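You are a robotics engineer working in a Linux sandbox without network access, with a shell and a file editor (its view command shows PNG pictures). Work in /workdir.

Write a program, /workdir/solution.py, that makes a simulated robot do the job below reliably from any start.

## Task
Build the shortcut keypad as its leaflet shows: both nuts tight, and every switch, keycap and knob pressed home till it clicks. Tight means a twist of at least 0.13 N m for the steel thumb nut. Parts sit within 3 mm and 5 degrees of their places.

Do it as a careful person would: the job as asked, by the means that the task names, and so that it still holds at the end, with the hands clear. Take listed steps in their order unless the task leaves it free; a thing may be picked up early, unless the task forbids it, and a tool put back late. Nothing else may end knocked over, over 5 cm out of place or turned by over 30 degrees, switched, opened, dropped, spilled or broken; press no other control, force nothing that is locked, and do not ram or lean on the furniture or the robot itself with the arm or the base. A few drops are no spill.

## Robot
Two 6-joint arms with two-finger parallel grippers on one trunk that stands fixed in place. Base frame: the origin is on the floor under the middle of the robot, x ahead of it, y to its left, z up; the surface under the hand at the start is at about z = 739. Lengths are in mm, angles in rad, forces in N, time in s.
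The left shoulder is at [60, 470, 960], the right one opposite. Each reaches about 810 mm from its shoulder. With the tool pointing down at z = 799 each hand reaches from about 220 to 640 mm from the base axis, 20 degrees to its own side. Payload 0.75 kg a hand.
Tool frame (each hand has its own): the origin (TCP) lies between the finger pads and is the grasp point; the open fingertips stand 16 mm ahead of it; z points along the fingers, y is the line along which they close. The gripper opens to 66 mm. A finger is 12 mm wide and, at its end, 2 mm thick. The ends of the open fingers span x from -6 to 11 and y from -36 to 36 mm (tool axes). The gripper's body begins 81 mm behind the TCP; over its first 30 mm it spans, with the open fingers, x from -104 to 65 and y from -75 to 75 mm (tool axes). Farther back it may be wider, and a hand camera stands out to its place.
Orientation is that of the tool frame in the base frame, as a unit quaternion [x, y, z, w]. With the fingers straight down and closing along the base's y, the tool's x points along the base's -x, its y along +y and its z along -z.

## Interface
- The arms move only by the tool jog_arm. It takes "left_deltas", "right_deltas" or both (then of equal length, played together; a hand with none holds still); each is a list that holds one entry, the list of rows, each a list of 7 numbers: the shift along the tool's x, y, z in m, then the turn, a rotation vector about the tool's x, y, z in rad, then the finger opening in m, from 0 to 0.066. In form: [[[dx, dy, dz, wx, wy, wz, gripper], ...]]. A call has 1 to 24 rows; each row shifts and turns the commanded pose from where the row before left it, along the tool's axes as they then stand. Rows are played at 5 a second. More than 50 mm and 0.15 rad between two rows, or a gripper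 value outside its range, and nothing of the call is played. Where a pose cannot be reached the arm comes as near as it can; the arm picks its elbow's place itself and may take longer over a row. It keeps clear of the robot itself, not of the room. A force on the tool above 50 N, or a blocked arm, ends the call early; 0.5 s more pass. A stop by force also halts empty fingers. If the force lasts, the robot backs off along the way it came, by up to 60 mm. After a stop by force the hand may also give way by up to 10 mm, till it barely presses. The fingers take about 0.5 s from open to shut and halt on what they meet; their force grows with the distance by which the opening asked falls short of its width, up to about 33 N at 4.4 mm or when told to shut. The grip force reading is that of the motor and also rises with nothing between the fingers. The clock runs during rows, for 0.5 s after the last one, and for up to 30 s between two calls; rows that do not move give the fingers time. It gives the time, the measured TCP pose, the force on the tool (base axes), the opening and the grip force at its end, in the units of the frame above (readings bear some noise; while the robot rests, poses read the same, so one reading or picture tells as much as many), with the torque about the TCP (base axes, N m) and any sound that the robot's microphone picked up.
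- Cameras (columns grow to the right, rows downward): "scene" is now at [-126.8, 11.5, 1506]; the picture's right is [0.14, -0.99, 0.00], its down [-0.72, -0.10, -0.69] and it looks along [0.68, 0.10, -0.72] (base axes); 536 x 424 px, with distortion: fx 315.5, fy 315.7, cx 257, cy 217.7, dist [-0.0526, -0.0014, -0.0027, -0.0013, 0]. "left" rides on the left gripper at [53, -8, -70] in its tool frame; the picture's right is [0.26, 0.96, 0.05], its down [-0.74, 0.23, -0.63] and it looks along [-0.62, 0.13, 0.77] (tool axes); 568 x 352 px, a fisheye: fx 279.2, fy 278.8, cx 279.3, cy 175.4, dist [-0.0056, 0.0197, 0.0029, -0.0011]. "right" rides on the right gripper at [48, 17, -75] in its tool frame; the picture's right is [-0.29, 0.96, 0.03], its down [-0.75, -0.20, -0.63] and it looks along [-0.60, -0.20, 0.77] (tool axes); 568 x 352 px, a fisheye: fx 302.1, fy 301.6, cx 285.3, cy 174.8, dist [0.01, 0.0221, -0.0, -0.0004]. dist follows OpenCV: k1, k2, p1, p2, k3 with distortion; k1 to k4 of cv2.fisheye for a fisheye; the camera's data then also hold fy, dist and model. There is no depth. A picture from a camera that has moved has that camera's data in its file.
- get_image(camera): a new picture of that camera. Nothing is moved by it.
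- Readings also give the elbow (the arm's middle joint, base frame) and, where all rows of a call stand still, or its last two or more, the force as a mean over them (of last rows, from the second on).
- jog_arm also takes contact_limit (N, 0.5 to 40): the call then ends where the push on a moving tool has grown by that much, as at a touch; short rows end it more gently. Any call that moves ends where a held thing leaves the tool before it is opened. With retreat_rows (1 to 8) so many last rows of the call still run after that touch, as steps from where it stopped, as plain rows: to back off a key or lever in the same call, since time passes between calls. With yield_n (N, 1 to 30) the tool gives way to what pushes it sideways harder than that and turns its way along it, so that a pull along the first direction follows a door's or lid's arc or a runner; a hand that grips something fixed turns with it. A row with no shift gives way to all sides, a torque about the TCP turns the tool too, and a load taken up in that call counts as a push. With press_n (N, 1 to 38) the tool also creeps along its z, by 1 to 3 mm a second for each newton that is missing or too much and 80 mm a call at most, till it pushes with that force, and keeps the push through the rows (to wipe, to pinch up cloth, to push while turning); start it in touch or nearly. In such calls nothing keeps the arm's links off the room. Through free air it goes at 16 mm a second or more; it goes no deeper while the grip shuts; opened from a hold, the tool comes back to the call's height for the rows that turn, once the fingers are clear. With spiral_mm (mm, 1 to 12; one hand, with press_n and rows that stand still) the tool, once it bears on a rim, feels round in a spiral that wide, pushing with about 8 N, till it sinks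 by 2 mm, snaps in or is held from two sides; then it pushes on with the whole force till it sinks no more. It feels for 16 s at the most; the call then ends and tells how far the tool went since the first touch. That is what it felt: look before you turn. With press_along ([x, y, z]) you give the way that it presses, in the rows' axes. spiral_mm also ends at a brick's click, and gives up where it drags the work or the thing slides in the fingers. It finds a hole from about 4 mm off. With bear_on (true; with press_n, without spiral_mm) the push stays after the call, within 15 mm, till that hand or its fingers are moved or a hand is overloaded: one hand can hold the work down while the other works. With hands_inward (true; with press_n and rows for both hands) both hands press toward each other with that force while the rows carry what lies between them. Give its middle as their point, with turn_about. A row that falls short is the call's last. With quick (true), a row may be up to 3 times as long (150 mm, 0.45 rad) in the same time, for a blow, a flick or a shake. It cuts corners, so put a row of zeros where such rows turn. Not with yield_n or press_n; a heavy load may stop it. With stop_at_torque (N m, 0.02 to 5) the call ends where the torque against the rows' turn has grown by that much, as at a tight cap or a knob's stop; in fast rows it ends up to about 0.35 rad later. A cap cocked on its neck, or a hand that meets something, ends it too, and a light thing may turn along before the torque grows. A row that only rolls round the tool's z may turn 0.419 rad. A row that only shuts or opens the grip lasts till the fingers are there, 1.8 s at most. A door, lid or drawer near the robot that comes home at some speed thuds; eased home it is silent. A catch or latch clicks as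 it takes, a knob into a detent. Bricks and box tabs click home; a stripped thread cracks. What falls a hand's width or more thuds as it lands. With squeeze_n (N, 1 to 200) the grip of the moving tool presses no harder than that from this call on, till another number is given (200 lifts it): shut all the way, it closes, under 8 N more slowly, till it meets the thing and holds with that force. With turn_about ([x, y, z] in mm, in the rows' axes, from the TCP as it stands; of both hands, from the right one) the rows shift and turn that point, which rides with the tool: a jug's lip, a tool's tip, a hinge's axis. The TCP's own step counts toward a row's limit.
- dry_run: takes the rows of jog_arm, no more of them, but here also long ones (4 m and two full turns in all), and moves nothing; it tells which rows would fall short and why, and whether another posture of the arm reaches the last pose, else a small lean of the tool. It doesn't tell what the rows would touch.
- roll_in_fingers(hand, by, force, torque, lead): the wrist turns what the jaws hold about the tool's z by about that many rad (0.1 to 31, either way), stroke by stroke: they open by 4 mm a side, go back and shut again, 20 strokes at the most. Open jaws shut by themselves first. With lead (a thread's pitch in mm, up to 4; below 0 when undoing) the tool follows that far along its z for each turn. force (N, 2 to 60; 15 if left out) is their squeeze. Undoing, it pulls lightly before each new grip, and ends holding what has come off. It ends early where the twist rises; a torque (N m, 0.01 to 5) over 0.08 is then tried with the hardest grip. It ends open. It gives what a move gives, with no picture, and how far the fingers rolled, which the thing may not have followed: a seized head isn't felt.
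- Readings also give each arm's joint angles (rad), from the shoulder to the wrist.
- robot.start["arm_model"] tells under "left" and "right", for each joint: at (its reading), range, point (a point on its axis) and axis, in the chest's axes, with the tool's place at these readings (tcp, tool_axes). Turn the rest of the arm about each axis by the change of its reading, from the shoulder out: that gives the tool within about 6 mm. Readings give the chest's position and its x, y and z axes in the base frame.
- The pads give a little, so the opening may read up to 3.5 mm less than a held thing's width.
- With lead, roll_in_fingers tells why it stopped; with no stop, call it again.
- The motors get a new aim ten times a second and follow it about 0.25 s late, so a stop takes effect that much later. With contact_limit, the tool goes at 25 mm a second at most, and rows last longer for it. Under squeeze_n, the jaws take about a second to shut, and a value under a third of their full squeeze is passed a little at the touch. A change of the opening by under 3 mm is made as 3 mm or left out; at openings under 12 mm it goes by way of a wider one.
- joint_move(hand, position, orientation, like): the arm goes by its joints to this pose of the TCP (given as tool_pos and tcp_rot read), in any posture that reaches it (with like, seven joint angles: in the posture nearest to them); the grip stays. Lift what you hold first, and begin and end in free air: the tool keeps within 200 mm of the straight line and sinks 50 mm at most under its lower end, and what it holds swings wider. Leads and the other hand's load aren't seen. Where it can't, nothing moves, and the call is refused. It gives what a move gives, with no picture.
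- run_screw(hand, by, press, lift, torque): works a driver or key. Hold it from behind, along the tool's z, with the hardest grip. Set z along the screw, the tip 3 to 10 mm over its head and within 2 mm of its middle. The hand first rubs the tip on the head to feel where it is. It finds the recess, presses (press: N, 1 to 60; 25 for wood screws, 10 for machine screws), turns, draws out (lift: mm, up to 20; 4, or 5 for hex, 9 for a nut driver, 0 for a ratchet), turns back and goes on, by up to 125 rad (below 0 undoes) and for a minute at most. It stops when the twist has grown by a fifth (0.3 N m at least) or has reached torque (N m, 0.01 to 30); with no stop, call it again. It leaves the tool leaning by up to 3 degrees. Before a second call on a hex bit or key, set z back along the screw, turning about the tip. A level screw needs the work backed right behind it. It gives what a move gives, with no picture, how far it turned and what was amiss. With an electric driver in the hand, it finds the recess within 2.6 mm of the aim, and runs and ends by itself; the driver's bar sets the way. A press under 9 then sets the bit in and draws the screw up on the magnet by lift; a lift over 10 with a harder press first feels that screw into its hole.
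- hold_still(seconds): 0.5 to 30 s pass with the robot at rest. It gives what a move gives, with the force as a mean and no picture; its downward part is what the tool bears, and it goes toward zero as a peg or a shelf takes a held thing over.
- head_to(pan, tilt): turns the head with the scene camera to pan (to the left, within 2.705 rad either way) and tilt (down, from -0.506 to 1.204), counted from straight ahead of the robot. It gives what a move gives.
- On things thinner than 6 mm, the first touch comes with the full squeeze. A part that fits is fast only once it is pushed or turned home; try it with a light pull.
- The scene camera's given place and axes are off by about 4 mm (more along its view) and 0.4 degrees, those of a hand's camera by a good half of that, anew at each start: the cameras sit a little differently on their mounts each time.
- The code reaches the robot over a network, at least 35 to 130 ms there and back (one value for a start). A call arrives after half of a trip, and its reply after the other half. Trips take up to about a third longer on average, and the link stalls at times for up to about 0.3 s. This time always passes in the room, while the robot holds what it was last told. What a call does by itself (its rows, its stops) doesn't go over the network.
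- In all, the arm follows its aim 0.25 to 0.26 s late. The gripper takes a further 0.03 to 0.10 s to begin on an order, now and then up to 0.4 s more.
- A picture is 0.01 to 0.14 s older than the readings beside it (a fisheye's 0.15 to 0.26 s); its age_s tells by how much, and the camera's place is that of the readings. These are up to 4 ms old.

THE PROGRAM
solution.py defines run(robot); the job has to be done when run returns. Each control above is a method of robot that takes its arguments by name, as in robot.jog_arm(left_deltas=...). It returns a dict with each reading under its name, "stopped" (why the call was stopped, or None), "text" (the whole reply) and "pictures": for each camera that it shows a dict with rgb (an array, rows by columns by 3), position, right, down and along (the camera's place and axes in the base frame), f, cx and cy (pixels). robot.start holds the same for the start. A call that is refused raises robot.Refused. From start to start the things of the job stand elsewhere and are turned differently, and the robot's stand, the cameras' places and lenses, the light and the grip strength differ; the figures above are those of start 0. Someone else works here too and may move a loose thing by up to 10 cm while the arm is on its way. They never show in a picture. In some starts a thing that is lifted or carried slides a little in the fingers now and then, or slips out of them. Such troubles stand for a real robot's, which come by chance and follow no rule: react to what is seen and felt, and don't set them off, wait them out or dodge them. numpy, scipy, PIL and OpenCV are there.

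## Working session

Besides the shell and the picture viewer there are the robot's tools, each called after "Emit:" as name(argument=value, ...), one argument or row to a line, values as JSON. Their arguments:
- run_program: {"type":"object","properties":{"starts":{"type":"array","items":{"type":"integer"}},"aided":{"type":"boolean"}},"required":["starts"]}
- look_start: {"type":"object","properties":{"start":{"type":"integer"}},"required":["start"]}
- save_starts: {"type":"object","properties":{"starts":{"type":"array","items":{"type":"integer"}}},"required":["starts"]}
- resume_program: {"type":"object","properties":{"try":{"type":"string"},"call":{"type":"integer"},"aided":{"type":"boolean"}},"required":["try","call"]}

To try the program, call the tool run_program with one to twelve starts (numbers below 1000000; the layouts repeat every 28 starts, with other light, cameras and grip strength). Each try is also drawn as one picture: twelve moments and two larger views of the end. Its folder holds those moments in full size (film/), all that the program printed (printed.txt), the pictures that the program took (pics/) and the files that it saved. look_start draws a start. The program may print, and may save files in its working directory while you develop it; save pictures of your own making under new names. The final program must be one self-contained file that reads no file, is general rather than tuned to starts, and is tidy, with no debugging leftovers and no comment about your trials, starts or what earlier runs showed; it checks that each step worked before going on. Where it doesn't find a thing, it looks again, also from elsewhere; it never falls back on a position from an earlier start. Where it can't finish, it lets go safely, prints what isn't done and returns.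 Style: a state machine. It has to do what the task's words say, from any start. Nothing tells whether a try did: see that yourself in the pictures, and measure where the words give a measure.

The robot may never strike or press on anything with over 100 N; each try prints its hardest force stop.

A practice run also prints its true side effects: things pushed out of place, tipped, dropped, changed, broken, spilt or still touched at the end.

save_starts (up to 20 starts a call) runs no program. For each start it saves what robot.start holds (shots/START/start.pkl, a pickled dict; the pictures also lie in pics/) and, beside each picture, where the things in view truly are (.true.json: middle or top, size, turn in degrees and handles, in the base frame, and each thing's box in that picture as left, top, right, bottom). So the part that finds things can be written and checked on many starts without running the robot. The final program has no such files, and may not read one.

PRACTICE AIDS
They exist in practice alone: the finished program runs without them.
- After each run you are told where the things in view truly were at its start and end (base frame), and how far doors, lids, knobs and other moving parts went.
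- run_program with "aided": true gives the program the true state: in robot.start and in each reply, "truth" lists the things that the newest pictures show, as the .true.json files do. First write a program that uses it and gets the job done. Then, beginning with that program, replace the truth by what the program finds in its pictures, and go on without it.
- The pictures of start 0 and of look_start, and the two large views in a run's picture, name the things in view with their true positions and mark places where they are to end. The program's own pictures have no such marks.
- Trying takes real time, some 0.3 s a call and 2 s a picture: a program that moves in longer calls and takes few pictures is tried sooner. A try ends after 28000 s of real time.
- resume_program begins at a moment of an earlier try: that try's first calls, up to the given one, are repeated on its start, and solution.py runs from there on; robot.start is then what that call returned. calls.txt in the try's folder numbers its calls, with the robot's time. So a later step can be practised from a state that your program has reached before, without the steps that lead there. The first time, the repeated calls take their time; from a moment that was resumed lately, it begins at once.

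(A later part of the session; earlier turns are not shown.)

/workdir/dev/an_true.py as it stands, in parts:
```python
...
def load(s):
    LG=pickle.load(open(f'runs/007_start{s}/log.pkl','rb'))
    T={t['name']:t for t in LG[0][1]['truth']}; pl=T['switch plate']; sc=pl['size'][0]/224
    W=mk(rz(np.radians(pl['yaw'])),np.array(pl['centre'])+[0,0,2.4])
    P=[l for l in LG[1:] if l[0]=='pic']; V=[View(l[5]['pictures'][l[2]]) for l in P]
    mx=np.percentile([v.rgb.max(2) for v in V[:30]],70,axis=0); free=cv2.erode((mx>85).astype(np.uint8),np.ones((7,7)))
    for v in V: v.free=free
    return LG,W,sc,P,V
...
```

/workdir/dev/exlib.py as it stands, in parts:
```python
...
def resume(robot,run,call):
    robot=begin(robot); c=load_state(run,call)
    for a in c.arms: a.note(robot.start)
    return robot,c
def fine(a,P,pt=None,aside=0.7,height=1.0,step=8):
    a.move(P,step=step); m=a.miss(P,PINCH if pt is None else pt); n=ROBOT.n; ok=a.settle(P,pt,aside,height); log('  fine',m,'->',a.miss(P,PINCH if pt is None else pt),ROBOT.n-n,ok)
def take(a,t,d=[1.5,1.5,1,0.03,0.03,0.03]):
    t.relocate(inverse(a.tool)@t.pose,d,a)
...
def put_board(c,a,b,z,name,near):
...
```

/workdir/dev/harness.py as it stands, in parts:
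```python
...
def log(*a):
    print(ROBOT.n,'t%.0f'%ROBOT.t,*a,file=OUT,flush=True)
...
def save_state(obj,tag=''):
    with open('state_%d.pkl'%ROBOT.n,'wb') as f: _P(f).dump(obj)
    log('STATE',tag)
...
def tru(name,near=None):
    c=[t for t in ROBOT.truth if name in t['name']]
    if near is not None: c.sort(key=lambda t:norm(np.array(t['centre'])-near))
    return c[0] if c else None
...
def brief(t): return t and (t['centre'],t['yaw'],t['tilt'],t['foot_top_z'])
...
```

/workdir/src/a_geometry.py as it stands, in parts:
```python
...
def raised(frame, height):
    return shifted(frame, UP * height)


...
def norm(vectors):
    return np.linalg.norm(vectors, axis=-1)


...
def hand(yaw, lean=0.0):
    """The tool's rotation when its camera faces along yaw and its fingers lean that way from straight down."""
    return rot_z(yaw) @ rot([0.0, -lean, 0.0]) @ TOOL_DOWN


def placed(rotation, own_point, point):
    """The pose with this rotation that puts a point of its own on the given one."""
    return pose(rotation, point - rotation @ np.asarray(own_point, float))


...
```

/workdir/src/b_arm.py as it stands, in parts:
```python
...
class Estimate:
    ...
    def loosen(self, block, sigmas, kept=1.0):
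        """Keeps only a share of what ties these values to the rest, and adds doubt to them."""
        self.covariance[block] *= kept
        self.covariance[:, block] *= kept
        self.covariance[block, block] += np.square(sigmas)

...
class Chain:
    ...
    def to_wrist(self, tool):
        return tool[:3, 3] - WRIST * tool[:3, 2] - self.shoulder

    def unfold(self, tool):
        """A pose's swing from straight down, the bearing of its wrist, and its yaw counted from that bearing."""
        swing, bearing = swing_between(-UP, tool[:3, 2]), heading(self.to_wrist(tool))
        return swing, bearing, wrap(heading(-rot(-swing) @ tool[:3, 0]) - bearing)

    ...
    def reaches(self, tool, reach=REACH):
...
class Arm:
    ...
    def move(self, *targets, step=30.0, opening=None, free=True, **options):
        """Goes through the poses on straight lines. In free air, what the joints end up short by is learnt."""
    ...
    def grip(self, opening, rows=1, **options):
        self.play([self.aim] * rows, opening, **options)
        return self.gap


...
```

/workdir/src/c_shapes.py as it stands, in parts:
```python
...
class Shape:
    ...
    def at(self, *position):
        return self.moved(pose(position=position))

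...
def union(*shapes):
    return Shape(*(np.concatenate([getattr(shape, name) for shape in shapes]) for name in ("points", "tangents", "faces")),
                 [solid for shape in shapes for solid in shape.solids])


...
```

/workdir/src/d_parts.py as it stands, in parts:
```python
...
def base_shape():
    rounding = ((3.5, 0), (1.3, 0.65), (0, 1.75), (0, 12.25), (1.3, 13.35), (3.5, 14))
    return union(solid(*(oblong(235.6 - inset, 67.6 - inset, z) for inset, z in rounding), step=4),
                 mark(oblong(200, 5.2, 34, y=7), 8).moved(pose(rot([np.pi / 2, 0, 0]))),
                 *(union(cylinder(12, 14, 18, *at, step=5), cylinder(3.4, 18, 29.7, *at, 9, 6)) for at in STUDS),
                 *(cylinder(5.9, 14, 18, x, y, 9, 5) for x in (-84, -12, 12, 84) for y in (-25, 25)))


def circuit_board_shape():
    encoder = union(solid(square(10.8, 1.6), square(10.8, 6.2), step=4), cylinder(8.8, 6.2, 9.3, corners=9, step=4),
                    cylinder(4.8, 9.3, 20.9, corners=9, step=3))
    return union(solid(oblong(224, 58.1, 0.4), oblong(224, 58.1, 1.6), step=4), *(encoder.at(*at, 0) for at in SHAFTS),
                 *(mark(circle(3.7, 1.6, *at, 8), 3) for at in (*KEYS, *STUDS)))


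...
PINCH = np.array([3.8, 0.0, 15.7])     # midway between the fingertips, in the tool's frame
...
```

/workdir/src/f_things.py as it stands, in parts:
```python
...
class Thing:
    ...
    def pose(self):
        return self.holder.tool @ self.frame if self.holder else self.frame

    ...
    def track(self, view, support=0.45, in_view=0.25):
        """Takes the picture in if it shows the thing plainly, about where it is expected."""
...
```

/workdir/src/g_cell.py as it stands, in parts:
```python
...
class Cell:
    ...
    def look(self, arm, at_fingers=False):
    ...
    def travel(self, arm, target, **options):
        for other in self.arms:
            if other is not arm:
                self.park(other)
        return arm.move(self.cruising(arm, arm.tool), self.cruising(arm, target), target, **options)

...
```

```bash
cd /workdir && cat src/e_vision.py src/f_things.py src/g_cell.py
```

```text
# ---------------------------------------------------------------- vision

class View:
    """A picture, with the pose of its camera and the pixels that the hand leaves clear."""

    def __init__(self, picture, arm=None):
        self.lens, self.arm = picture, arm
        self.image = cv2.GaussianBlur(picture["rgb"].astype(np.float32), (0, 0), 0.7)
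        self.clear = np.ones(self.image.shape[:2], np.uint8)
        if arm:
            self.joints, self.gap = arm.joints, arm.gap
            self.clear = cv2.circle(0 * self.clear, (round(picture["cx"]), round(picture["cy"])),
                                    round(1.08 * picture["f"]), 1, -1)

    @property
    def camera(self):
        return self.arm.true_forward(self.joints)[0] @ self.arm.mount if self.arm else camera_pose(self.lens)

    def pixels(self, points):
        """Where points in the camera's frame show."""
        lens, k = self.lens, self.lens["dist"]
        x, y, z = np.moveaxis(points, -1, 0)
        if lens["model"] == "fisheye":
            radius = np.hypot(x, y) + 1e-12
            angle = np.minimum(np.arctan2(radius, z), 1.7)
            gain = angle * np.polyval([*k[3::-1], 1], angle ** 2) / radius
            u, v = x * gain, y * gain
        else:
            x, y = x / z, y / z
            r2 = x * x + y * y
            gain = np.polyval([k[4], k[1], k[0], 1], r2)
            u = x * gain + 2 * k[2] * x * y + k[3] * (r2 + 2 * x * x)
            v = y * gain + 2 * k[3] * x * y + k[2] * (r2 + 2 * y * y)
        return np.stack([lens["f"] * u + lens["cx"], lens["fy"] * v + lens["cy"]], -1)

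    def colours(self, pixels):
        return cv2.remap(self.image, pixels.astype(np.float32), None, cv2.INTER_LINEAR)

    def shows(self, pixels):
        return cv2.remap(self.clear, pixels.astype(np.float32), None, cv2.INTER_NEAREST)

    def cover(self, points, margin=2):
        """Marks what lies behind the convex hull of points in the camera's frame as hidden."""
        hull = cv2.convexHull(self.pixels(points).round().astype(np.int32))
        cv2.fillConvexPoly(self.clear, hull, 0)
        cv2.polylines(self.clear, [hull], True, 0, 2 * margin - 1)

    def flatten(self, plane, half, cell):
        """The picture, and what of it is clear, laid on the xy plane of a pose in the camera's frame."""
        y, x = np.mgrid[-half[1]:half[1] + 1, -half[0]:half[0] + 1] * cell
        pixels = self.pixels(apply(plane, np.stack([x, y, 0 * x], -1)))
        return self.colours(pixels), self.shows(pixels)


def edge_directions(image, clear, faint=5.0):
    """At each pixel the doubled angle of the colour gradient, as a vector that is 1 long on a plain edge."""
    dx, dy = cv2.Sobel(image, -1, 1, 0) / 8, cv2.Sobel(image, -1, 0, 1) / 8
    xx, yy, xy = (np.einsum("ijk,ijk->ij", a, b) for a, b in ((dx, dx), (dy, dy), (dx, dy)))
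    weight = cv2.erode(clear, np.ones((3, 3))) / (xx + yy + faint ** 2)
    return cv2.GaussianBlur(np.dstack([xx - yy, 2 * xy]) * weight[..., None], (0, 0), 0.8)


def edge_template(shape, eye, height, cell):
    """A shape's visible edges as they fall on the level plane at that height: their cells and doubled angles."""
    points, tangents = shape.seen_from(eye)
    flat, onward = ((eye + (p - eye) * (height - eye[2]) / (p[:, 2:] - eye[2]))[:, :2] for p in (points, points + tangents))
    angle = 2 * heading((onward - flat).T)
    return np.round(flat / cell).astype(int), -np.stack([np.cos(angle), np.sin(angle)], 1)


def search(view, shape, guess, radius, cell, yaws, sizes=(1.0,)):
    """The pose near the guess, both in the camera's frame, at which the shape's edges match best, and the score."""
    eye, height = inverse(guess)[:3, 3], np.median(shape.points[:, 2])
    changes = [level((eye[2] - height) * (1 - 1 / size) * unit(eye) / unit(eye)[2], yaw) for size in sizes for yaw in yaws]
    templates = [edge_template(shape.moved(change), eye, height, cell) for change in changes]
    half = np.max([np.abs(cells).max(0) for cells, _ in templates], 0)
    steps = int(radius / cell) + 1
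    directions = edge_directions(*view.flatten(guess @ pose(position=UP * height), half + steps, cell))
    best = (-1.0, guess)
    for change, (cells, angles) in zip(changes, templates):
        template = np.zeros((*(2 * half[::-1] + 1), 2), np.float32)
        np.add.at(template, tuple((cells + half).T[::-1]), angles / len(cells))
        _, score, _, place = cv2.minMaxLoc(cv2.matchTemplate(directions, template, cv2.TM_CCORR))
        if score > best[0]:
            best = (score, guess @ shifted(change, np.r_[np.subtract(place, steps) * cell, 0]))
    return best


def nearest_edges(view, pixels, along, reach):
    """For each pixel the best edge across its line: the shift to it, how plain it is, and whether all is in view."""
    across = along[:, ::-1] * [1, -1]
    shifts = np.arange(-reach - 1, reach + 1.01, 0.5)
    line = pixels[:, None] + shifts[:, None] * across[:, None]
    profile = sum(view.colours(line + side * along[:, None]) for side in (-1, 0, 1)) / 3
    slope, shifts = norm(profile[:, 2:] - profile[:, :-2]), shifts[2:-2]
    before, here, after = slope[:, :-2], slope[:, 1:-1], slope[:, 2:]
    merit = ((here >= before) & (here > after)) * np.sqrt(here) * np.exp(-0.6 * (shifts / reach) ** 2)
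    best = (np.arange(len(pixels)), merit.argmax(1))
    fraction = 0.25 * (before - after)[best] / np.minimum((before - 2 * here + after)[best], -1e-6)
    plain = (merit[best] > 0) * here[best] ** 2 / (here[best] ** 2 + 6.0 ** 2)
    return across, shifts[best[1]] + fraction * (plain > 0), plain, view.shows(line).min(1) > 0


class Fit:
    """A shape's pose in the camera's frame, drawn onto the picture's edges against a prior."""

    STEPS = np.array([0.01, 0.01, 0.01, 1e-4, 1e-4, 1e-4])

    def __init__(self, view, shape, start, prior, covariance, reaches=(5, 3, 2, 2)):
        stiffness = np.linalg.inv(covariance)
        self.change, self.covariance = pose_vector(inverse(prior) @ start), covariance
        self.pose, self.support, self.in_view = start, 0.0, 0.0
        for reach in reaches:
            points, tangents = shape.seen_from(inverse(self.pose)[:3, 3])
            pixels = view.pixels(apply(self.pose, points))
            along = unit(view.pixels(apply(self.pose, points + 0.2 * tangents)) - pixels)
            across, shifts, plain, shown = nearest_edges(view, pixels, along, reach)
            self.in_view = shown.mean()
            if shown.sum() < 10:
                self.support = 0.0
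                return
            worth = plain * shown * min(1.0, 40 / shown.sum()) / 0.5 ** 2

            def misses(step):
                moved = view.pixels(apply(prior @ small_pose(self.change + step), points))
                return ((moved - pixels) * across).sum(1) - shifts

            for _ in range(3):
                miss, jacobian = derivative(misses, self.STEPS)
                weighted = jacobian.T * worth / (1 + (miss / (0.3 * reach)) ** 2) ** 2
                self.covariance = np.linalg.inv(weighted @ jacobian + stiffness)
                self.change = self.change - self.covariance @ (weighted @ miss + stiffness @ self.change)
            self.pose = prior @ small_pose(self.change)
        self.points, self.hits = points[shown], (plain * np.exp(-0.5 * (misses(0) / 0.7) ** 2))[shown]
        self.support = self.hits.mean()


# ---------------------------------------------------------------- things

class Thing:
    """A rigid thing whose pose is estimated: in the base frame or, while a hand holds it, in that tool's frame."""

    MODEL_ERROR = np.array([0.08, 0.08, 0.2, 0.002, 0.002, 0.001])

    def __init__(self, shape, frame, estimate, doubt, holder=None, of_kit=True):
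        self.shape, self.frame, self.estimate, self.holder, self.of_kit = shape, frame, estimate, holder, of_kit
        self.block = estimate.add(self, doubt)

    def correct(self, change):
        self.frame = self.frame @ small_pose(change)

    @property
    def pose(self):
        return self.holder.tool @ self.frame if self.holder else self.frame

    @property
    def scale(self):
        return self.estimate.scale if self.of_kit else 1.0

    def at(self, x, y, z=0.0):
        """The pose of a point of the shape."""
        return self.pose @ pose(position=np.array([x, y, z]) * self.scale)

    def relocate(self, frame, doubt, holder=None):
        self.frame, self.holder = frame, holder
        self.estimate.loosen(self.block, doubt, 0.0)

    def loosen(self, doubt):
        self.estimate.loosen(self.block, doubt)

    def in_camera(self, view):
        """The pose in the camera's frame, in the units of the shape."""
        seen = inverse(view.arm.mount if self.holder else view.camera) @ self.frame
        return pose(seen[:3, :3], seen[:3, 3] / self.scale)

    def sensitivity(self, view):
        """How that pose changes with the estimate."""
        arm, estimate, seen = view.arm, self.estimate, self.in_camera(view)
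        turn, place = seen[:3, :3].T, seen[:3, 3]
        by_camera = -np.block([[turn / self.scale, turn @ np.cross(place, np.eye(3))], [np.zeros((3, 3)), turn]])
        jacobian = np.zeros((6, len(estimate.covariance)))
        jacobian[:, self.block] = np.diag([1 / self.scale] * 3 + [1] * 3)
        jacobian[:3, estimate.block[0]] = -turn @ place * self.of_kit
        jacobian[:, arm.block[arm.MOUNT]] = by_camera
        if not self.holder:
            tool, motion = arm.true_forward(view.joints)
            camera = tool @ arm.mount
            motion[:3] += np.cross(motion[3:].T, camera[:3, 3] - tool[:3, 3]).T
            by_joints = by_camera @ np.kron(np.eye(2), camera[:3, :3].T) @ motion
            jacobian[:, arm.block[:18]] = np.hstack([by_joints, by_joints * arm.levers(view.joints), by_joints])
        return jacobian

    def fit(self, view):
        """Looks for the thing as far round its expected place as the doubt about it goes."""
        expected = self.in_camera(view)
        prior = self.estimate.spread(self.sensitivity(view)) + np.diag(self.MODEL_ERROR ** 2)
        doubt, distance, extent = np.sqrt(np.diag(prior)), norm(expected[:3, 3]), norm(self.shape.points[:, :2]).max()
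        cell, start = max(distance / view.lens["f"], extent / 120), expected
        if view.shows(view.pixels(apply(expected, self.shape.points))[None]).mean() > 0.2:
            yaws = spaced(min(3 * doubt[5], 0.3), 2.5 * cell / extent)
            sizes = 1 + spaced(min(2 * doubt[2] / distance, 0.15), 4 * cell / extent)
            start = search(view, self.shape, expected, min(2 + 3 * norm(doubt[:3]), 70), cell, yaws, sizes)[1]
        fit = Fit(view, self.shape, start, expected, prior, (9, 6, 4, 3, 2, 2) if doubt[3:5].max() > 0.015 else (4, 3, 2, 2))
        fit.prior, fit.surprise = prior, np.sqrt(fit.change @ np.linalg.solve(prior, fit.change))
        return fit

    def accept(self, view, fit):
        self.estimate.update(self.sensitivity(view), lambda: pose_vector(inverse(self.in_camera(view)) @ fit.pose),
                             fit.prior, fit.covariance)

    def track(self, view, support=0.45, in_view=0.25):
        """Takes the picture in if it shows the thing plainly, about where it is expected."""
        fit = self.fit(view)
        seen = fit.support > support and fit.in_view > in_view and fit.surprise < 6
        if seen:
            self.accept(view, fit)
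        return seen


def spaced(limit, step):
    return np.arange(-round(limit / step), round(limit / step) + 1) * step


# ---------------------------------------------------------------- the workplace

class Cell:
    """The robot and what it knows of its workplace."""

    CRUISE = 72.0      # the fingertips' height over the bench on their way

    def __init__(self, robot):
        self.robot = robot
        self.estimate = Estimate()
        self.arms = [Arm(robot, side, self.estimate) for side in ("left", "right")]
        self.keypad = self.circuit_board = self.plate = None

    @property
    def bench(self):
        return self.keypad.frame[2, 3]

    def look(self, arm, at_fingers=False):
        picture = self.robot.get_image(camera=arm.side)["pictures"][arm.side]
        arm.note_picture(picture)
        view = View(picture, arm)
        if at_fingers:
            tips = finger_pair(arm.gap, FINGERTIP).outline_from(arm.mount[:3, 3], FINGERTIP[0][0] + 0.5)
            Thing(tips, pose(), self.estimate, [0.15, 0.15, 0.3, 0.002, 0.002, 0.002], arm, False).track(view)
        for sections in (FINGERTIP, FINGER_SHANK, FINGER_ROOT):
            for points in np.split(finger_pair(arm.gap, sections).points, 2):
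                view.cover(apply(inverse(arm.mount), points))
        return view

    def cruising(self, arm, tool):
        return arm.chain.pulled_in(raised(tool, max(0.0, self.bench + self.CRUISE - apply(tool, PINCH)[2])))

    def travel(self, arm, target, **options):
        for other in self.arms:
            if other is not arm:
                self.park(other)
        return arm.move(self.cruising(arm, arm.tool), self.cruising(arm, target), target, **options)

    def park(self, arm):
        home = pose(hand(0.0), [300, arm.chain.sign * 470, 900])
        if norm(arm.tool[:3, 3] - home[:3, 3]) > 60:
            arm.move(arm.chain.pulled_in(raised(arm.tool, max(0.0, 860 - arm.tool[2, 3]))), home, step=40)
```

```bash
cd /workdir && cat dev/mk.sh dev/rec.py dev/harness.py dev/exlib.py dev/ex8.py dev/show.py
```

```text
#!/bin/bash
cd /workdir; cat src/*.py dev/rec.py dev/harness.py "$@" > solution.py; python3 -m py_compile solution.py
# ---- dev recorder
import pickle, os, time, sys
np.set_printoptions(precision=2,suppress=True,linewidth=220)
class Rec:
    def __init__(s,robot):
        s.r=robot; s.start=robot.start; s.Refused=robot.Refused; s.n=0; s.f=open('rec.pkl','wb'); s.put('start',{},robot.start); s.truth=robot.start.get('truth'); s.t=0
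    def put(s,name,kw,r):
        if isinstance(r,dict):
            r=dict(r); r['n']=s.n; r['pictures']={k:{**{a:b for a,b in c.items() if a!='rgb'},'png':cv2.imencode('.png',c['rgb'],[cv2.IMWRITE_PNG_COMPRESSION,1])[1]} for k,c in r.get('pictures',{}).items()}
        pickle.dump((name,kw,r),s.f); s.f.flush()
    def __getattr__(s,name):
        if name.startswith('__'): raise AttributeError(name)
        def f(**kw):
            s.n+=1
            try: r=getattr(s.r,name)(**kw)
            except s.Refused as e:
                s.put(name,kw,'refused: %s'%e); raise
            s.put(name,kw,r); s.t=r.get('t',s.t)
            if r.get('truth'): s.truth=r['truth']
            if name!='get_image' and extra(r) and globals().get('OUT'): log('   >>',extra(r))
            return r
        return f
def extra(r):
    keep=[l for l in r['text'].split('\n') if not l.startswith(('t:','left_','right_','chest','head pan','left joints','right joints'))]
    return ' | '.join(keep)
# ---- dev harness (after rec.py)
OUT=None; ROBOT=None; NPIC=[0]
def log(*a):
    print(ROBOT.n,'t%.0f'%ROBOT.t,*a,file=OUT,flush=True)
class _P(pickle.Pickler):
    def persistent_id(s,o):
        if o is ROBOT: return ('robot',)
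        if isinstance(o,type) and globals().get(o.__name__) is o and o.__module__==Rec.__module__: return ('g',o.__name__)
        return None
class _U(pickle.Unpickler):
    def persistent_load(s,p): return ROBOT if p[0]=='robot' else globals()[p[1]]
def save_state(obj,tag=''):
    with open('state_%d.pkl'%ROBOT.n,'wb') as f: _P(f).dump(obj)
    log('STATE',tag)
def load_state(run,call):
    ROBOT.n=call
    obj=_U(open(f'/workdir/runs/{run}/state_{call}.pkl','rb')).load()
    return obj
def begin(robot):
    global OUT,ROBOT
    OUT=open('out.txt','w'); ROBOT=Rec(robot); os.makedirs('dbg',exist_ok=True); return ROBOT
DEG=np.array([1,1,1,57.3,57.3,57.3])
def tru(name,near=None):
    c=[t for t in ROBOT.truth if name in t['name']]
    if near is not None: c.sort(key=lambda t:norm(np.array(t['centre'])-near))
    return c[0] if c else None
def true_pose(t): return level([*t['centre'][:2],t['foot_top_z'][0]],np.radians(t['yaw']))
def brief(t): return t and (t['centre'],t['yaw'],t['tilt'],t['foot_top_z'])
_fit=Thing.fit
def _logged_fit(self,view,*a,**k):
    f=_fit(self,view,*a,**k)
    if f.support>0:
        log('   fit',getattr(self,'name','?'),'s%.2f v%.2f m%.1f'%(f.support,f.in_view,f.surprise),f.change*DEG)
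        ROBOT.put('fit',{'n':ROBOT.n,'name':getattr(self,'name','?'),'s':f.support},(view.pixels(apply(f.pose,f.points)).astype(np.float32),f.hits.astype(np.float32)))
    return f
Thing.fit=_logged_fit
def setup(robot):
    c=Cell(robot); T={t['name']:t for t in robot.truth}; c.T0=list(robot.truth)
    def mk(n,sh,tl):
        t=Thing(sh,true_pose(T[n]),c.estimate,[5,5,5,tl,tl,0.03]); t.name=n.split()[-1]; return t
    c.keypad=mk('keypad base',base_shape(),1e-4); c.circuit_board=mk('keypad circuit board',circuit_board_shape(),0.04); c.plate=mk('switch plate',plate_shape(),0.04)
    big=[c.keypad,c.circuit_board,c.plate]
    for a in c.arms[::-1]:
        b=min(big[1:],key=lambda t:norm(t.pose[:3,3]-a.chain.shoulder))
        for k,(t,roll,out_,side) in enumerate([(b,0,0,0),(b,0.9,0,0.4),(b,2.2,0.3,0),(b,1.2,-0.3,0),(b,-1.2,0,-0.4),(b,-2.3,0.1,0.3),(c.keypad,-0.7,0.2,0),(c.keypad,0.7,0.3,0)]):
            p=t.pose[:3,3]; be=heading(p-a.chain.shoulder)
            P=a.chain.pulled_in(placed(rot_z(be)@rot([side,-out_,0])@hand(roll),[-30,0,120],p))
            if not a.chain.reaches(P,600): log('skip',a.chain.unfold(P),norm(a.chain.to_wrist(P)),a.chain.solve(P,a.joints)); continue
            c.travel(a,P,step=35); log('view',k,a.miss(P,PINCH))
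            v=c.look(a,k<2)
            for t in sorted(big,key=lambda t:norm(t.in_camera(v)[:3,3])):
                if norm(t.in_camera(v)[:3,3])<380: t.track(v,0.45,0.25)
    log('scale',c.estimate.scale)
    for t,n in zip(big,('base','board','plate')): log(n,pose_vector(inverse(true_pose([x for x in c.T0 if n in x['name']][0]))@t.pose)*DEG)
    return c
def resume(robot,run,call):
    robot=begin(robot); c=load_state(run,call)
    for a in c.arms: a.note(robot.start)
    return robot,c
def fine(a,P,pt=None,aside=0.7,height=1.0,step=8):
    a.move(P,step=step); m=a.miss(P,PINCH if pt is None else pt); n=ROBOT.n; ok=a.settle(P,pt,aside,height); log('  fine',m,'->',a.miss(P,PINCH if pt is None else pt),ROBOT.n-n,ok)
def take(a,t,d=[1.5,1.5,1,0.03,0.03,0.03]):
    t.relocate(inverse(a.tool)@t.pose,d,a)
def seek(a,P,pt,over,amp,span,roll=0,n=2,N=11,**o):
    # P: tool pose with pt on the rim
    M=a.trim(pt); q=a.joints+M@a.miss(P,pt); c=q-a.droop(q); c[1]+=a.SLACK[1]-M[1,2]*over; c[2]+=0.001*over
    aims=[c,c]
    for i in range(N):
        d=np.zeros(6); d[4]=amp*(-1)**i; d[3]=span*(2*i/(N-1)-1); d[5]=roll*(2*i/(N-1)-1)
        aims+=[c+d]*n
    a.play(aims[:23]+[c],**o)
def put_board(c,a,b,z,name,near):
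    k=c.keypad; sg=np.sign(STUDS[near][0])
    S=lambda h:k.at(*STUDS[near],h)@pose(rot([0,0.025*sg,0]))@pose(position=-np.r_[STUDS[near],0]*k.scale)@inverse(b.frame)
    pt=lambda:apply(b.frame,np.r_[STUDS[near],0]*k.scale)
    def see():
        v=c.look(a); b.loosen([.5,.5,.5,.015,.015,.01]); b.track(v,0.4,0.15); v.cover(apply(b.in_camera(v),b.shape.points)); k.track(v,0.4,0.08)
    def holes(): return np.array([apply(inverse(k.pose),b.at(*s)[:3,3])-np.r_[s,29.7]*k.scale for s in STUDS[[near,1-near]]]).ravel()
    c.travel(a,shifted(S(50),k.pose[:3,:3]@[0,-35,0])); see()
    a.move(S(44),step=15); see()
    fine(a,S(34),pt()); see(); log(holes()); save_state(c,name+' over')
    for i in range(6):
        if holes()[2]<-1.8: break
        seek(a,S(29.7),pt(),3+0.5*i,0.014,0.012*(-1)**i)
        k.loosen([.3,.3,0,0,0,.003]); see(); log('r',i,holes(),brief(tru(name)),brief(tru('base')))
    for i in range(5):
        if holes()[5]<-2.5: break
        seek(a,S(29.7+holes()[2]),pt(),3,0.008,0,0.03*(-1)**i)
        k.loosen([.3,.3,0,0,0,.003]); see(); log('s',i,holes(),brief(tru(name)),brief(tru('base')))
    a.move(k.at(0,0,z)@inverse(b.frame),step=2,free=False); log(holes(),a.force)
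    a.grip(a.gap+12); b.relocate(k.at(0,0,z),[1,1,1,.02,.02,.01]); a.move(raised(a.tool,60),step=10); v=c.look(a); b.track(v); log(brief(tru(name)),brief(tru('base')))
    save_state(c,name+' on')
def run(robot):
    robot,c=resume(robot,'022_start23',56)
    for a in c.arms: a.chain.sign=a.sign
    a=c.arms[1]; b=c.plate; k=c.keypad
    G=lambda:placed(b.pose[:3,:3]@hand(0),PINCH,b.at(0,0,-0.5)[:3,3])
    c.travel(a,raised(G(),60),opening=66); b.track(c.look(a))
    a.move(raised(G(),30),step=12); b.track(c.look(a))
    fine(a,raised(G(),10)); b.track(c.look(a))
    fine(a,G(),None,1.0,0.8)
    a.grip(0); log('gap',a.gap); take(a,b)
    a.move(raised(a.tool,50),step=10); b.track(c.look(a)); log(brief(tru('plate')),a.force)
    save_state(c,'plate held')
    k.loosen([1,1,0,0,0,.02])
    put_board(c,a,b,19.6,'plate',1)
# usage: show.py run cols scale [crop x,y,r] n1 n2 ... | a-b  : pictures by call number with fits drawn
import sys; sys.path.insert(0,'/workdir/dev')
from lib import *
run,cols,k=sys.argv[1],int(sys.argv[2]),float(sys.argv[3]); args=sys.argv[4:]; crop=None; plain='plain' in args; args=[a for a in args if a!='plain']
if ',' in args[0]: crop=list(map(float,args.pop(0).split(',')))
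want=set()
for a in args: want|=set(range(int(a.split('-')[0]),int(a.split('-')[-1])+1))
P={};F={}
for name,kw,r in load_rec(run,False):
    if name=='get_image' and r['n'] in want: P[r['n']]=(kw['camera'],cv2.imdecode(r['pictures'][kw['camera']]['png'],1))
    if name=='fit' and kw['n'] in want and not plain: F.setdefault(kw['n'],[]).append((kw,r))
ims=[]
for n,(cam,rgb) in sorted(P.items()):
    dots=[]
    for kw,(u,h) in F.get(n,[]): dots+=[(u[h>0.4],(0,255,0)),(u[h<=0.4],(255,0,0))]
    if cam=='scene': rgb=cv2.resize(rgb,(568,449))[50:402][::-1,::-1]; dots=[]
    c,r=((284,176),(284,176)) if crop is None else ((568-crop[0],352-crop[1]),(crop[2],crop[-1]))
    ims.append(zoom(rgb,c,r,k,text=f'{n} {cam} '+' '.join('%s %.2f'%(kw['name'],kw['s']) for kw,_ in F.get(n,[])),dots=dots))
save('m.png',grid(ims,cols)); print(sorted(P))
```

View /workdir/start0/pics/000_scene.png

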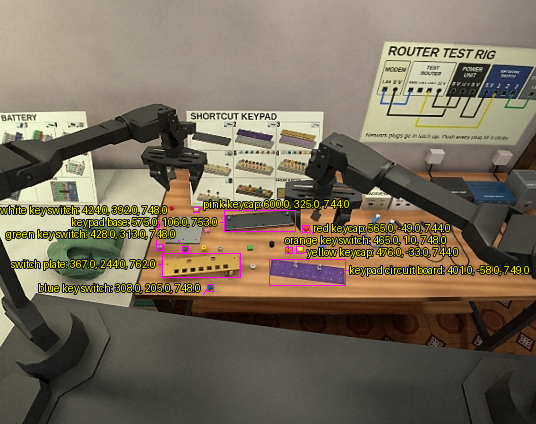

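```bash
cd /workdir && cat dev/lib.py dev/util.py dev/off.py dev/mont.py; ls runs; ls shots/0 shots/0/pics; python3 -c "
import json
d=json.load(open('shots/0/pics/000_scene.true.json'));print(json.dumps(d)[:2500])"; df -h /workdir | tail -1
```

```text
import pickle,glob,sys,os,json
sys.path.insert(0,'/workdir/dev')
from plot import plot,grid
import numpy as np, cv2
np.set_printoptions(precision=2,suppress=True,linewidth=220)
def rundir(name):
    return sorted(glob.glob(f'/workdir/runs/{name}'))[-1]
def load_rec(name,decode=True):
    out=[]
    with open(rundir(name)+'/rec.pkl','rb') as f:
        while True:
            try: e=pickle.load(f)
            except EOFError: break
            if decode and isinstance(e[2],dict):
                for c in e[2].get('pictures',{}).values(): c['rgb']=cv2.imdecode(c.pop('png'),1)
            out.append(e)
    return out
def save(name,rgb): cv2.imwrite('/workdir/tmp/'+name,np.ascontiguousarray(np.clip(rgb,0,255).astype(np.uint8)[...,::-1]))
def shot(s): return pickle.load(open(f'/workdir/shots/{s}/start.pkl','rb'))
def zoom(rgb,c,r,k,lines=(),text='',dots=()):
    rx,ry=(r,r) if np.isscalar(r) else r
    M=np.array([[k,0,k*(rx-c[0])],[0,k,k*(ry-c[1])]],float)
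    im=cv2.warpAffine(np.clip(rgb,0,255).astype(np.uint8),M,(int(2*rx*k),int(2*ry*k)),flags=cv2.INTER_CUBIC)
    for pts,col in lines:
        cv2.polylines(im,[((np.asarray(pts)*k+M[:,2])*16).astype(np.int32)],False,col,1,cv2.LINE_AA,4)
    for pts,col in dots:
        for p in np.asarray(pts).reshape(-1,2)*k+M[:,2]:
            if abs(p).max()<1e4: cv2.circle(im,(int(p[0]*16),int(p[1]*16)),14,col,-1,cv2.LINE_AA,4)
    im=im[::-1,::-1].copy()
    for i,t in enumerate(text.split('\n')):
        cv2.putText(im,t,(2,12+13*i),0,0.4,(0,0,0),3); cv2.putText(im,t,(2,12+13*i),0,0.4,(255,255,0),1)
    return im
import cv2, numpy as np, pickle, json
def proj(cam, P):
    P=np.asarray(P,float); d=P-np.asarray(cam['position'])
    x=d@np.asarray(cam['right']); y=d@np.asarray(cam['down']); z=d@np.asarray(cam['along'])
    k=cam['dist']
    if cam['model']=='fisheye':
        r=np.hypot(x,y)+1e-12; th=np.arctan2(r,z); t2=th*th
        td=th*(1+t2*(k[0]+t2*(k[1]+t2*(k[2]+t2*k[3]))))
        a=x/r*td; b=y/r*td
    else:
        x=x/z;y=y/z;r2=x*x+y*y
        s=1+r2*(k[0]+r2*(k[1]+r2*k[4]))
        a=x*s+2*k[2]*x*y+k[3]*(r2+2*x*x); b=y*s+k[2]*(r2+2*y*y)+2*k[3]*x*y
    return np.stack([cam['f']*a+cam['cx'],cam['fy']*b+cam['cy']],-1)
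def ortho(cam,z,x0,x1,y0,y1,res):
    xs=np.arange(x1,x0,-res); ys=np.arange(y1,y0,-res)
    X,Y=np.meshgrid(xs,ys,indexing='ij')
    uv=proj(cam,np.stack([X,Y,np.full_like(X,z,dtype=float)],-1)).astype(np.float32)
    return cv2.remap(cam['rgb'],uv[...,0],uv[...,1],cv2.INTER_CUBIC)
def start(s): return pickle.load(open(f'/workdir/shots/{s}/start.pkl','rb'))
def truth(s):
    names={}
    for c in ['scene','left','right']:
        d=json.load(open(f'/workdir/shots/{s}/pics/000_{c}.true.json'))
        for x in d['things']: names[(x['name'],tuple(x['centre']))]=x
    return list(names.values())
# offline helpers: load src, replay a recording
import sys; sys.path.insert(0,'/workdir/dev')
from lib import *
import time
for _f in sorted(glob.glob('/workdir/src/*.py')): exec(compile(open(_f).read(),_f,'exec'))
np.set_printoptions(precision=2,suppress=True,linewidth=220)
class Fake:
    def __init__(s,start): s.start=start
def truth_of(rec):
    T={}
    for n,kw,r in rec:
        if isinstance(r,dict):
            for t in r.get('truth') or []: T[(t['name'],tuple(t['centre']))]=t
    return list(T.values())
def true_pose(t): return level([*t['centre'][:2],t['foot_top_z'][0]],np.radians(t['yaw']))
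def pics(rec):
    gap={}
    for i,(n,kw,r) in enumerate(rec):
        if not isinstance(r,dict): continue
        for s in ('left','right'): gap[s]=r.get(s+'_finger_gap',gap.get(s))
        if 'left_tool_pos' in r: last=r
        if n=='get_image': yield i,kw['camera'],r['pictures'][kw['camera']],last
def overlay(view,shape,rel,k=1.5,box=None,text='',fit=None,size=None):
    P,t=shape.seen_from(inverse(rel)[:3,3]); uv=view.pixels(apply(rel,P))
    if box is None: c,r=(284,176),(284,176)
    else:
        c=(uv.min(0)+uv.max(0))/2; r=(uv.max(0)-uv.min(0)).max()/2*box; k=size/2/r+1e-9
    dots=[(uv,(0,255,255))]
    if fit is not None and fit.support>0:
        u=view.pixels(apply(rel,fit.points)); dots=[(u[fit.hits>0.4],(0,255,0)),(u[fit.hits<=0.4],(255,0,0))]
    return zoom(view.lens['rgb'],c,r,k,text=text,dots=dots)
import sys,cv2,numpy as np
# usage: mont.py out cols scale files...
out,cols,sc=sys.argv[1],int(sys.argv[2]),float(sys.argv[3])
ims=[]
for f in sys.argv[4:]:
    im=cv2.imread(f)
    if 'left' in f or 'right' in f: im=im[::-1,::-1].copy()
    im=cv2.resize(im,None,fx=sc,fy=sc,interpolation=cv2.INTER_CUBIC if sc>1 else cv2.INTER_AREA)
    if ims and im.shape!=ims[0].shape: im=cv2.resize(im,ims[0].shape[1::-1])
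    cv2.putText(im,f.split('/')[-1][:-4],(5,18),0,0.55,(0,255,255),1)
    ims.append(im)
while len(ims)%cols: ims.append(ims[0]*0)
cv2.imwrite(out,np.vstack([np.hstack(ims[i:i+cols]) for i in range(0,len(ims),cols)]))
002_start0
004_start0
005_start0
005_start1
005_start2
005_start3
006_start0
007_start0
007_start1
007_start5
008_start0
009_start0
010_start0
011_start0
012_start0
013_start0
013_start12
013_start20
013_start24
013_start3
013_start5
014_start23
015_start23
016_start23
017_start23
018_start23
019_start23
020_start23
021_start23
022_start23
023_start23
shots/0:
pics
start.pkl

shots/0/pics:
000_left.json
000_left.png
000_left.true.json
000_right.json
000_right.png
000_right.true.json
000_scene.json
000_scene.png
000_scene.true.json
{"time_s": 0.0, "things": [{"name": "keypad base", "centre": [575.0, 106.0, 753.0], "size": [226.0, 65.0, 29.0], "yaw": -76.0, "tilt": 0, "foot_top_z": [739.0, 768.0], "box": [224, 210, 295, 231]}, {"name": "keypad circuit board", "centre": [401.0, -58.0, 749.0], "size": [215.0, 56.0, 20.0], "yaw": -91.0, "tilt": 0, "foot_top_z": [739.0, 759.0], "box": [269, 259, 345, 285]}, {"name": "switch plate", "centre": [367.0, 244.0, 762.0], "size": [215.0, 56.0, 5.0], "yaw": -75.0, "tilt": 0, "foot_top_z": [759.0, 764.0], "box": [162, 253, 240, 277]}, {"name": "steel thumb nut", "centre": [446.0, 207.0, 744.0], "size": [15.0, 15.0, 10.0], "yaw": 48.0, "tilt": 0, "foot_top_z": [739.0, 748.0]}, {"name": "steel thumb nut", "centre": [393.0, 99.0, 744.0], "size": [15.0, 15.0, 10.0], "yaw": -71.0, "tilt": 0, "foot_top_z": [739.0, 748.0]}, {"name": "pink key switch", "centre": [510.0, 263.0, 748.0], "size": [15.0, 15.0, 17.0], "yaw": -145.0, "tilt": 0, "foot_top_z": [739.0, 756.0]}, {"name": "orange key switch", "centre": [465.0, 1.0, 748.0], "size":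 [15.0, 15.0, 17.0], "yaw": -21.0, "tilt": 0, "foot_top_z": [739.0, 756.0], "box": [285, 247, 292, 253]}, {"name": "yellow key switch", "centre": [437.0, 255.0, 748.0], "size": [15.0, 15.0, 17.0], "yaw": 15.0, "tilt": 0, "foot_top_z": [739.0, 756.0]}, {"name": "red key switch", "centre": [591.0, 410.0, 748.0], "size": [15.0, 15.0, 17.0], "yaw": 41.0, "tilt": 0, "foot_top_z": [739.0, 756.0]}, {"name": "green key switch", "centre": [428.0, 313.0, 748.0], "size": [15.0, 15.0, 17.0], "yaw": -95.0, "tilt": 0, "foot_top_z": [739.0, 756.0], "box": [182, 246, 188, 252]}, {"name": "blue key switch", "centre": [308.0, 205.0, 748.0], "size": [15.0, 15.0, 17.0], "yaw": -52.0, "tilt": 0, "foot_top_z": [739.0, 756.0], "box": [207, 284, 213, 291]}, {"name": "white key switch", "centre": [424.0, 392.0, 748.0], "size": [15.0, 15.0, 17.0], "yaw": 22.0, "tilt": 0, "foot_top_z": [739.0, 756.0], "box": [156, 244, 162, 250]}, {"name": "pink keycap", "centre": [600.0, 325.0, 744.0], "size": [17.0, 17.0, 9.0], "yaw": 82.0, "tilt": 0, "foot_top_z": [739.0, 748.0], "box": [193, 207, 199, 212]}, {"name": "orange keycap", "centre": [612.0, -80.0, 744.0], "size": [17.0, 17.0, 9.0], "yaw": 96.0, "tilt": 0, "foot_top_z": [739.0, 748.0]}, {"name": "yellow keycap", "centre": [476.0, -33.0, 744.0], "size": [17.0, 17.0, 9.0], "yaw": 4.0, "tilt": 0, "foot_top_z": [739.0, 748.0], "box": [296, 246, 303, 253]}, {"name": "red keycap", "centre": [565.0, -49.0, 744.0
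/dev/vda        252G  2.1G   80G   3% /
```

```bash
cd /workdir && cat >> dev/exlib.py <<'EOF'
def plan(c,t,at,yaws,targets,leans=(0,.12,.24,.36,.48,.6,-.12,-.24,-.36,-.46),arms=None):
    best=[]
    for a in arms or c.arms:
        for yaw in yaws:
            for lean in leans:
                g=placed(hand(yaw,lean),PINCH,np.array(at)*t.scale)
                if not a.chain.reaches(t.pose@g): continue
                for i,T in enumerate(targets):
                    if a.chain.reaches(T@g):
                        best.append((abs(lean)+max(0,norm(a.chain.to_wrist(T@g))-560)/200+0.02*abs(a.chain.unfold(T@g)[2]),a.side,yaw,lean,i,a,g))
    best.sort(key=lambda b:b[0]); log('plan',[b[:5] for b in best[:2]])
    return best[0][5],best[0][6],best[0][4]
EOF
cat > dev/ex8.py <<'EOF'
def run(robot):
    robot,c=resume(robot,'022_start23',56)
    for a in c.arms: a.chain.sign=a.sign
    b=c.plate; k=c.keypad
    k.shape=union(base_shape(),circuit_board_shape().at(0,0,18)); k.loosen([1,1,0,0,0,.02])
    a,g,_=plan(c,b,(0,0,-0.5),(0,np.pi),[k.at(0,0,20)])
    G=lambda:b.pose@g
    c.travel(a,raised(G(),60),opening=66); b.track(c.look(a))
    a.move(raised(G(),30),step=12); b.track(c.look(a))
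    fine(a,raised(G(),10)); b.track(c.look(a))
    fine(a,G(),None,1.0,0.8)
    a.grip(0); log('gap',a.gap); take(a,b)
    a.move(raised(a.tool,50),step=10); b.track(c.look(a)); log(brief(tru('plate')),a.force)
    save_state(c,'plate held')
    put_board(c,a,b,19.6,'plate',int(g[0,0]<0))
EOF
dev/mk.sh dev/exlib.py dev/ex8.py
```

```text
(no output)
```

Emit:
resume_program(
  try="022_start23",
  call=56,
  aided=true,
)

```text
start 23: the program ran to its end; ended at 158 s after 39 calls; force stops 0; side effects: none; picture: runs/024_start23/film.png
truly, at the start (base frame, mm): keypad base middle [439.0, 34.0, 740.0], turned -96.0 degrees; keypad circuit board middle [286.0, 196.0, 745.0], turned -91.0 degrees; switch plate middle [274.0, -90.0, 738.0], turned 86.0 degrees; steel thumb nut middle [465.0, -176.0, 730.0], turned 103.0 degrees; steel thumb nut middle [337.0, 6.0, 730.0], turned -118.0 degrees; orange key switch middle [344.0, 145.0, 734.0], turned -85.0 degrees; yellow key switch middle [565.0, 349.0, 734.0], turned -6.0 degrees; green key switch middle [507.0, -1.0, 734.0], turned 175.0 degrees; red key switch middle [518.0, 255.0, 734.0], turned -116.0 degrees; blue key switch middle [467.0, 182.0, 734.0], turned -90.0 degrees; white key switch middle [530.0, 328.0, 734.0], turned -31.0 degrees; pink keycap middle [394.0, -108.0, 730.0], turned 105.0 degrees; orange keycap middle [597.0, -216.0, 730.0], turned -142.0 degrees; yellow keycap middle [352.0, -275.0, 730.0], turned 172.0 degrees; green keycap middle [552.0, -283.0, 730.0], turned -28.0 degrees; red keycap middle [373.0, 38.0, 730.0], turned -64.0 degrees
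truly, at the end (base frame, mm): keypad base middle [438.0, 32.0, 740.0], turned -96.0 degrees; keypad circuit board middle [439.0, 32.0, 753.0], turned -96.0 degrees; switch plate middle [439.0, 32.0, 747.0], turned -96.0 degrees; steel thumb nut middle [465.0, -176.0, 730.0], turned 103.0 degrees; steel thumb nut middle [337.0, 6.0, 730.0], turned -118.0 degrees; pink key switch middle [520.0, 59.0, 734.0], turned 24.0 degrees; orange key switch middle [344.0, 145.0, 734.0], turned -85.0 degrees; green key switch middle [507.0, -1.0, 734.0], turned 175.0 degrees; pink keycap middle [394.0, -108.0, 730.0], turned 105.0 degrees; orange keycap middle [597.0, -216.0, 730.0], turned -142.0 degrees; yellow keycap middle [352.0, -275.0, 730.0], turned 172.0 degrees; green keycap middle [552.0, -283.0, 730.0], turned -28.0 degrees; red keycap middle [373.0, 38.0, 730.0], turned -64.0 degrees; blue keycap middle [232.0, 90.0, 730.0], turned 92.0 degrees; white keycap middle [517.0, 104.0, 730.0], turned 66.0 degrees; black knob middle [364.0, -38.0, 733.0], turned 119.0 degrees
```

```bash
cd /workdir && cat runs/024_*/out.txt; tail -5 runs/024_*/printed.txt; python3 dev/show.py '024_*' 3 0.9 1-200
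```

```text
56 t0 plan [(np.float64(0.07255306095750791), 'left', 0, 0, 0), (np.float64(0.2830164486508682), 'left', 0, -0.12, 0)]
59 t109    fit plate s0.89 v0.64 m3.4 [-0.66 -1.97  1.95 -0.1   0.01 -0.06]
61 t111    fit plate s0.85 v0.66 m1.4 [ 0.2   0.11  0.31  0.05  0.01 -0.01]
68 t119   fine [-0.4   0.89 -2.25  0.  ] -> [ 0.2   0.29 -1.32 -0.  ] 6 False
69 t119    fit plate s0.84 v0.66 m2.3 [ 0.3  -0.19  0.46 -0.01 -0.04 -0.03]
76 t126   fine [0.21 0.63 2.03 0.  ] -> [-0.24  0.85 -0.77 -0.  ] 6 False
77 t128 gap 54.9
79 t130    fit plate s0.78 v0.66 m0.3 [-0.35 -0.04 -0.03  0.29  0.1  -0.05]
79 t130 ([273.0, -88.0, 779.0], 87.0, 1, [775.0, 782.0]) [ 1.4 -1.2 -6.1]
79 t130 STATE plate held
82 t138    fit plate s0.77 v0.66 m0.3 [-0.03  0.11 -0.09 -0.14 -0.04 -0.03]
82 t138    fit base s0.76 v0.18 m1.2 [ 1.08 -0.38 -0.16 -0.09 -0.01 -0.62]
84 t140    fit plate s0.84 v0.66 m0.4 [-0.02 -0.11  0.12  0.17  0.06  0.06]
86 t142   fine [-1.67  2.25 -1.26  0.  ] -> [ 0.17  0.23 -0.26  0.  ] 1 True
87 t142    fit plate s0.78 v0.66 m0.2 [-0.02  0.05 -0.03 -0.16 -0.04 -0.05]
87 t142 [ 0.59  0.12  4.56  0.67  0.22 10.08]
87 t142 STATE plate over
89 t148    fit plate s0.82 v0.66 m0.1 [-0.02  0.01 -0.01 -0.09  0.01  0.01]
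89 t148 r 0 [-1.15 -2.76 -5.25 -1.03 -3.95  1.44] ([436.0, 34.0, 754.0], -96.0, 2, [747.0, 761.0]) ([437.0, 33.0, 740.0], -97.0, 0, [725.0, 754.0])
91 t153    fit plate s0.81 v0.66 m0.8 [ 0.06  0.03  0.01  0.01 -0.74  0.02]
91 t153 s 0 [-1.02 -1.13 -7.64 -0.97 -2.8  -3.48] ([437.0, 33.0, 750.0], -96.0, 2, [745.0, 755.0]) ([438.0, 33.0, 740.0], -96.0, 0, [725.0, 754.0])
92 t155 [-0.23  0.38 -8.03 -0.22 -1.17 -7.95] [ 11.2 -12.9   0.9]
95 t158    fit plate s0.82 v0.64 m1.5 [ 0.25 -0.1   1.64  0.18 -0.21  0.47]
95 t158 ([439.0, 32.0, 747.0], -96.0, 0, [745.0, 750.0]) ([438.0, 32.0, 740.0], -96.0, 0, [725.0, 754.0])
95 t158 STATE plate on
[59, 61, 69, 79, 82, 84, 87, 89, 91, 95]
```

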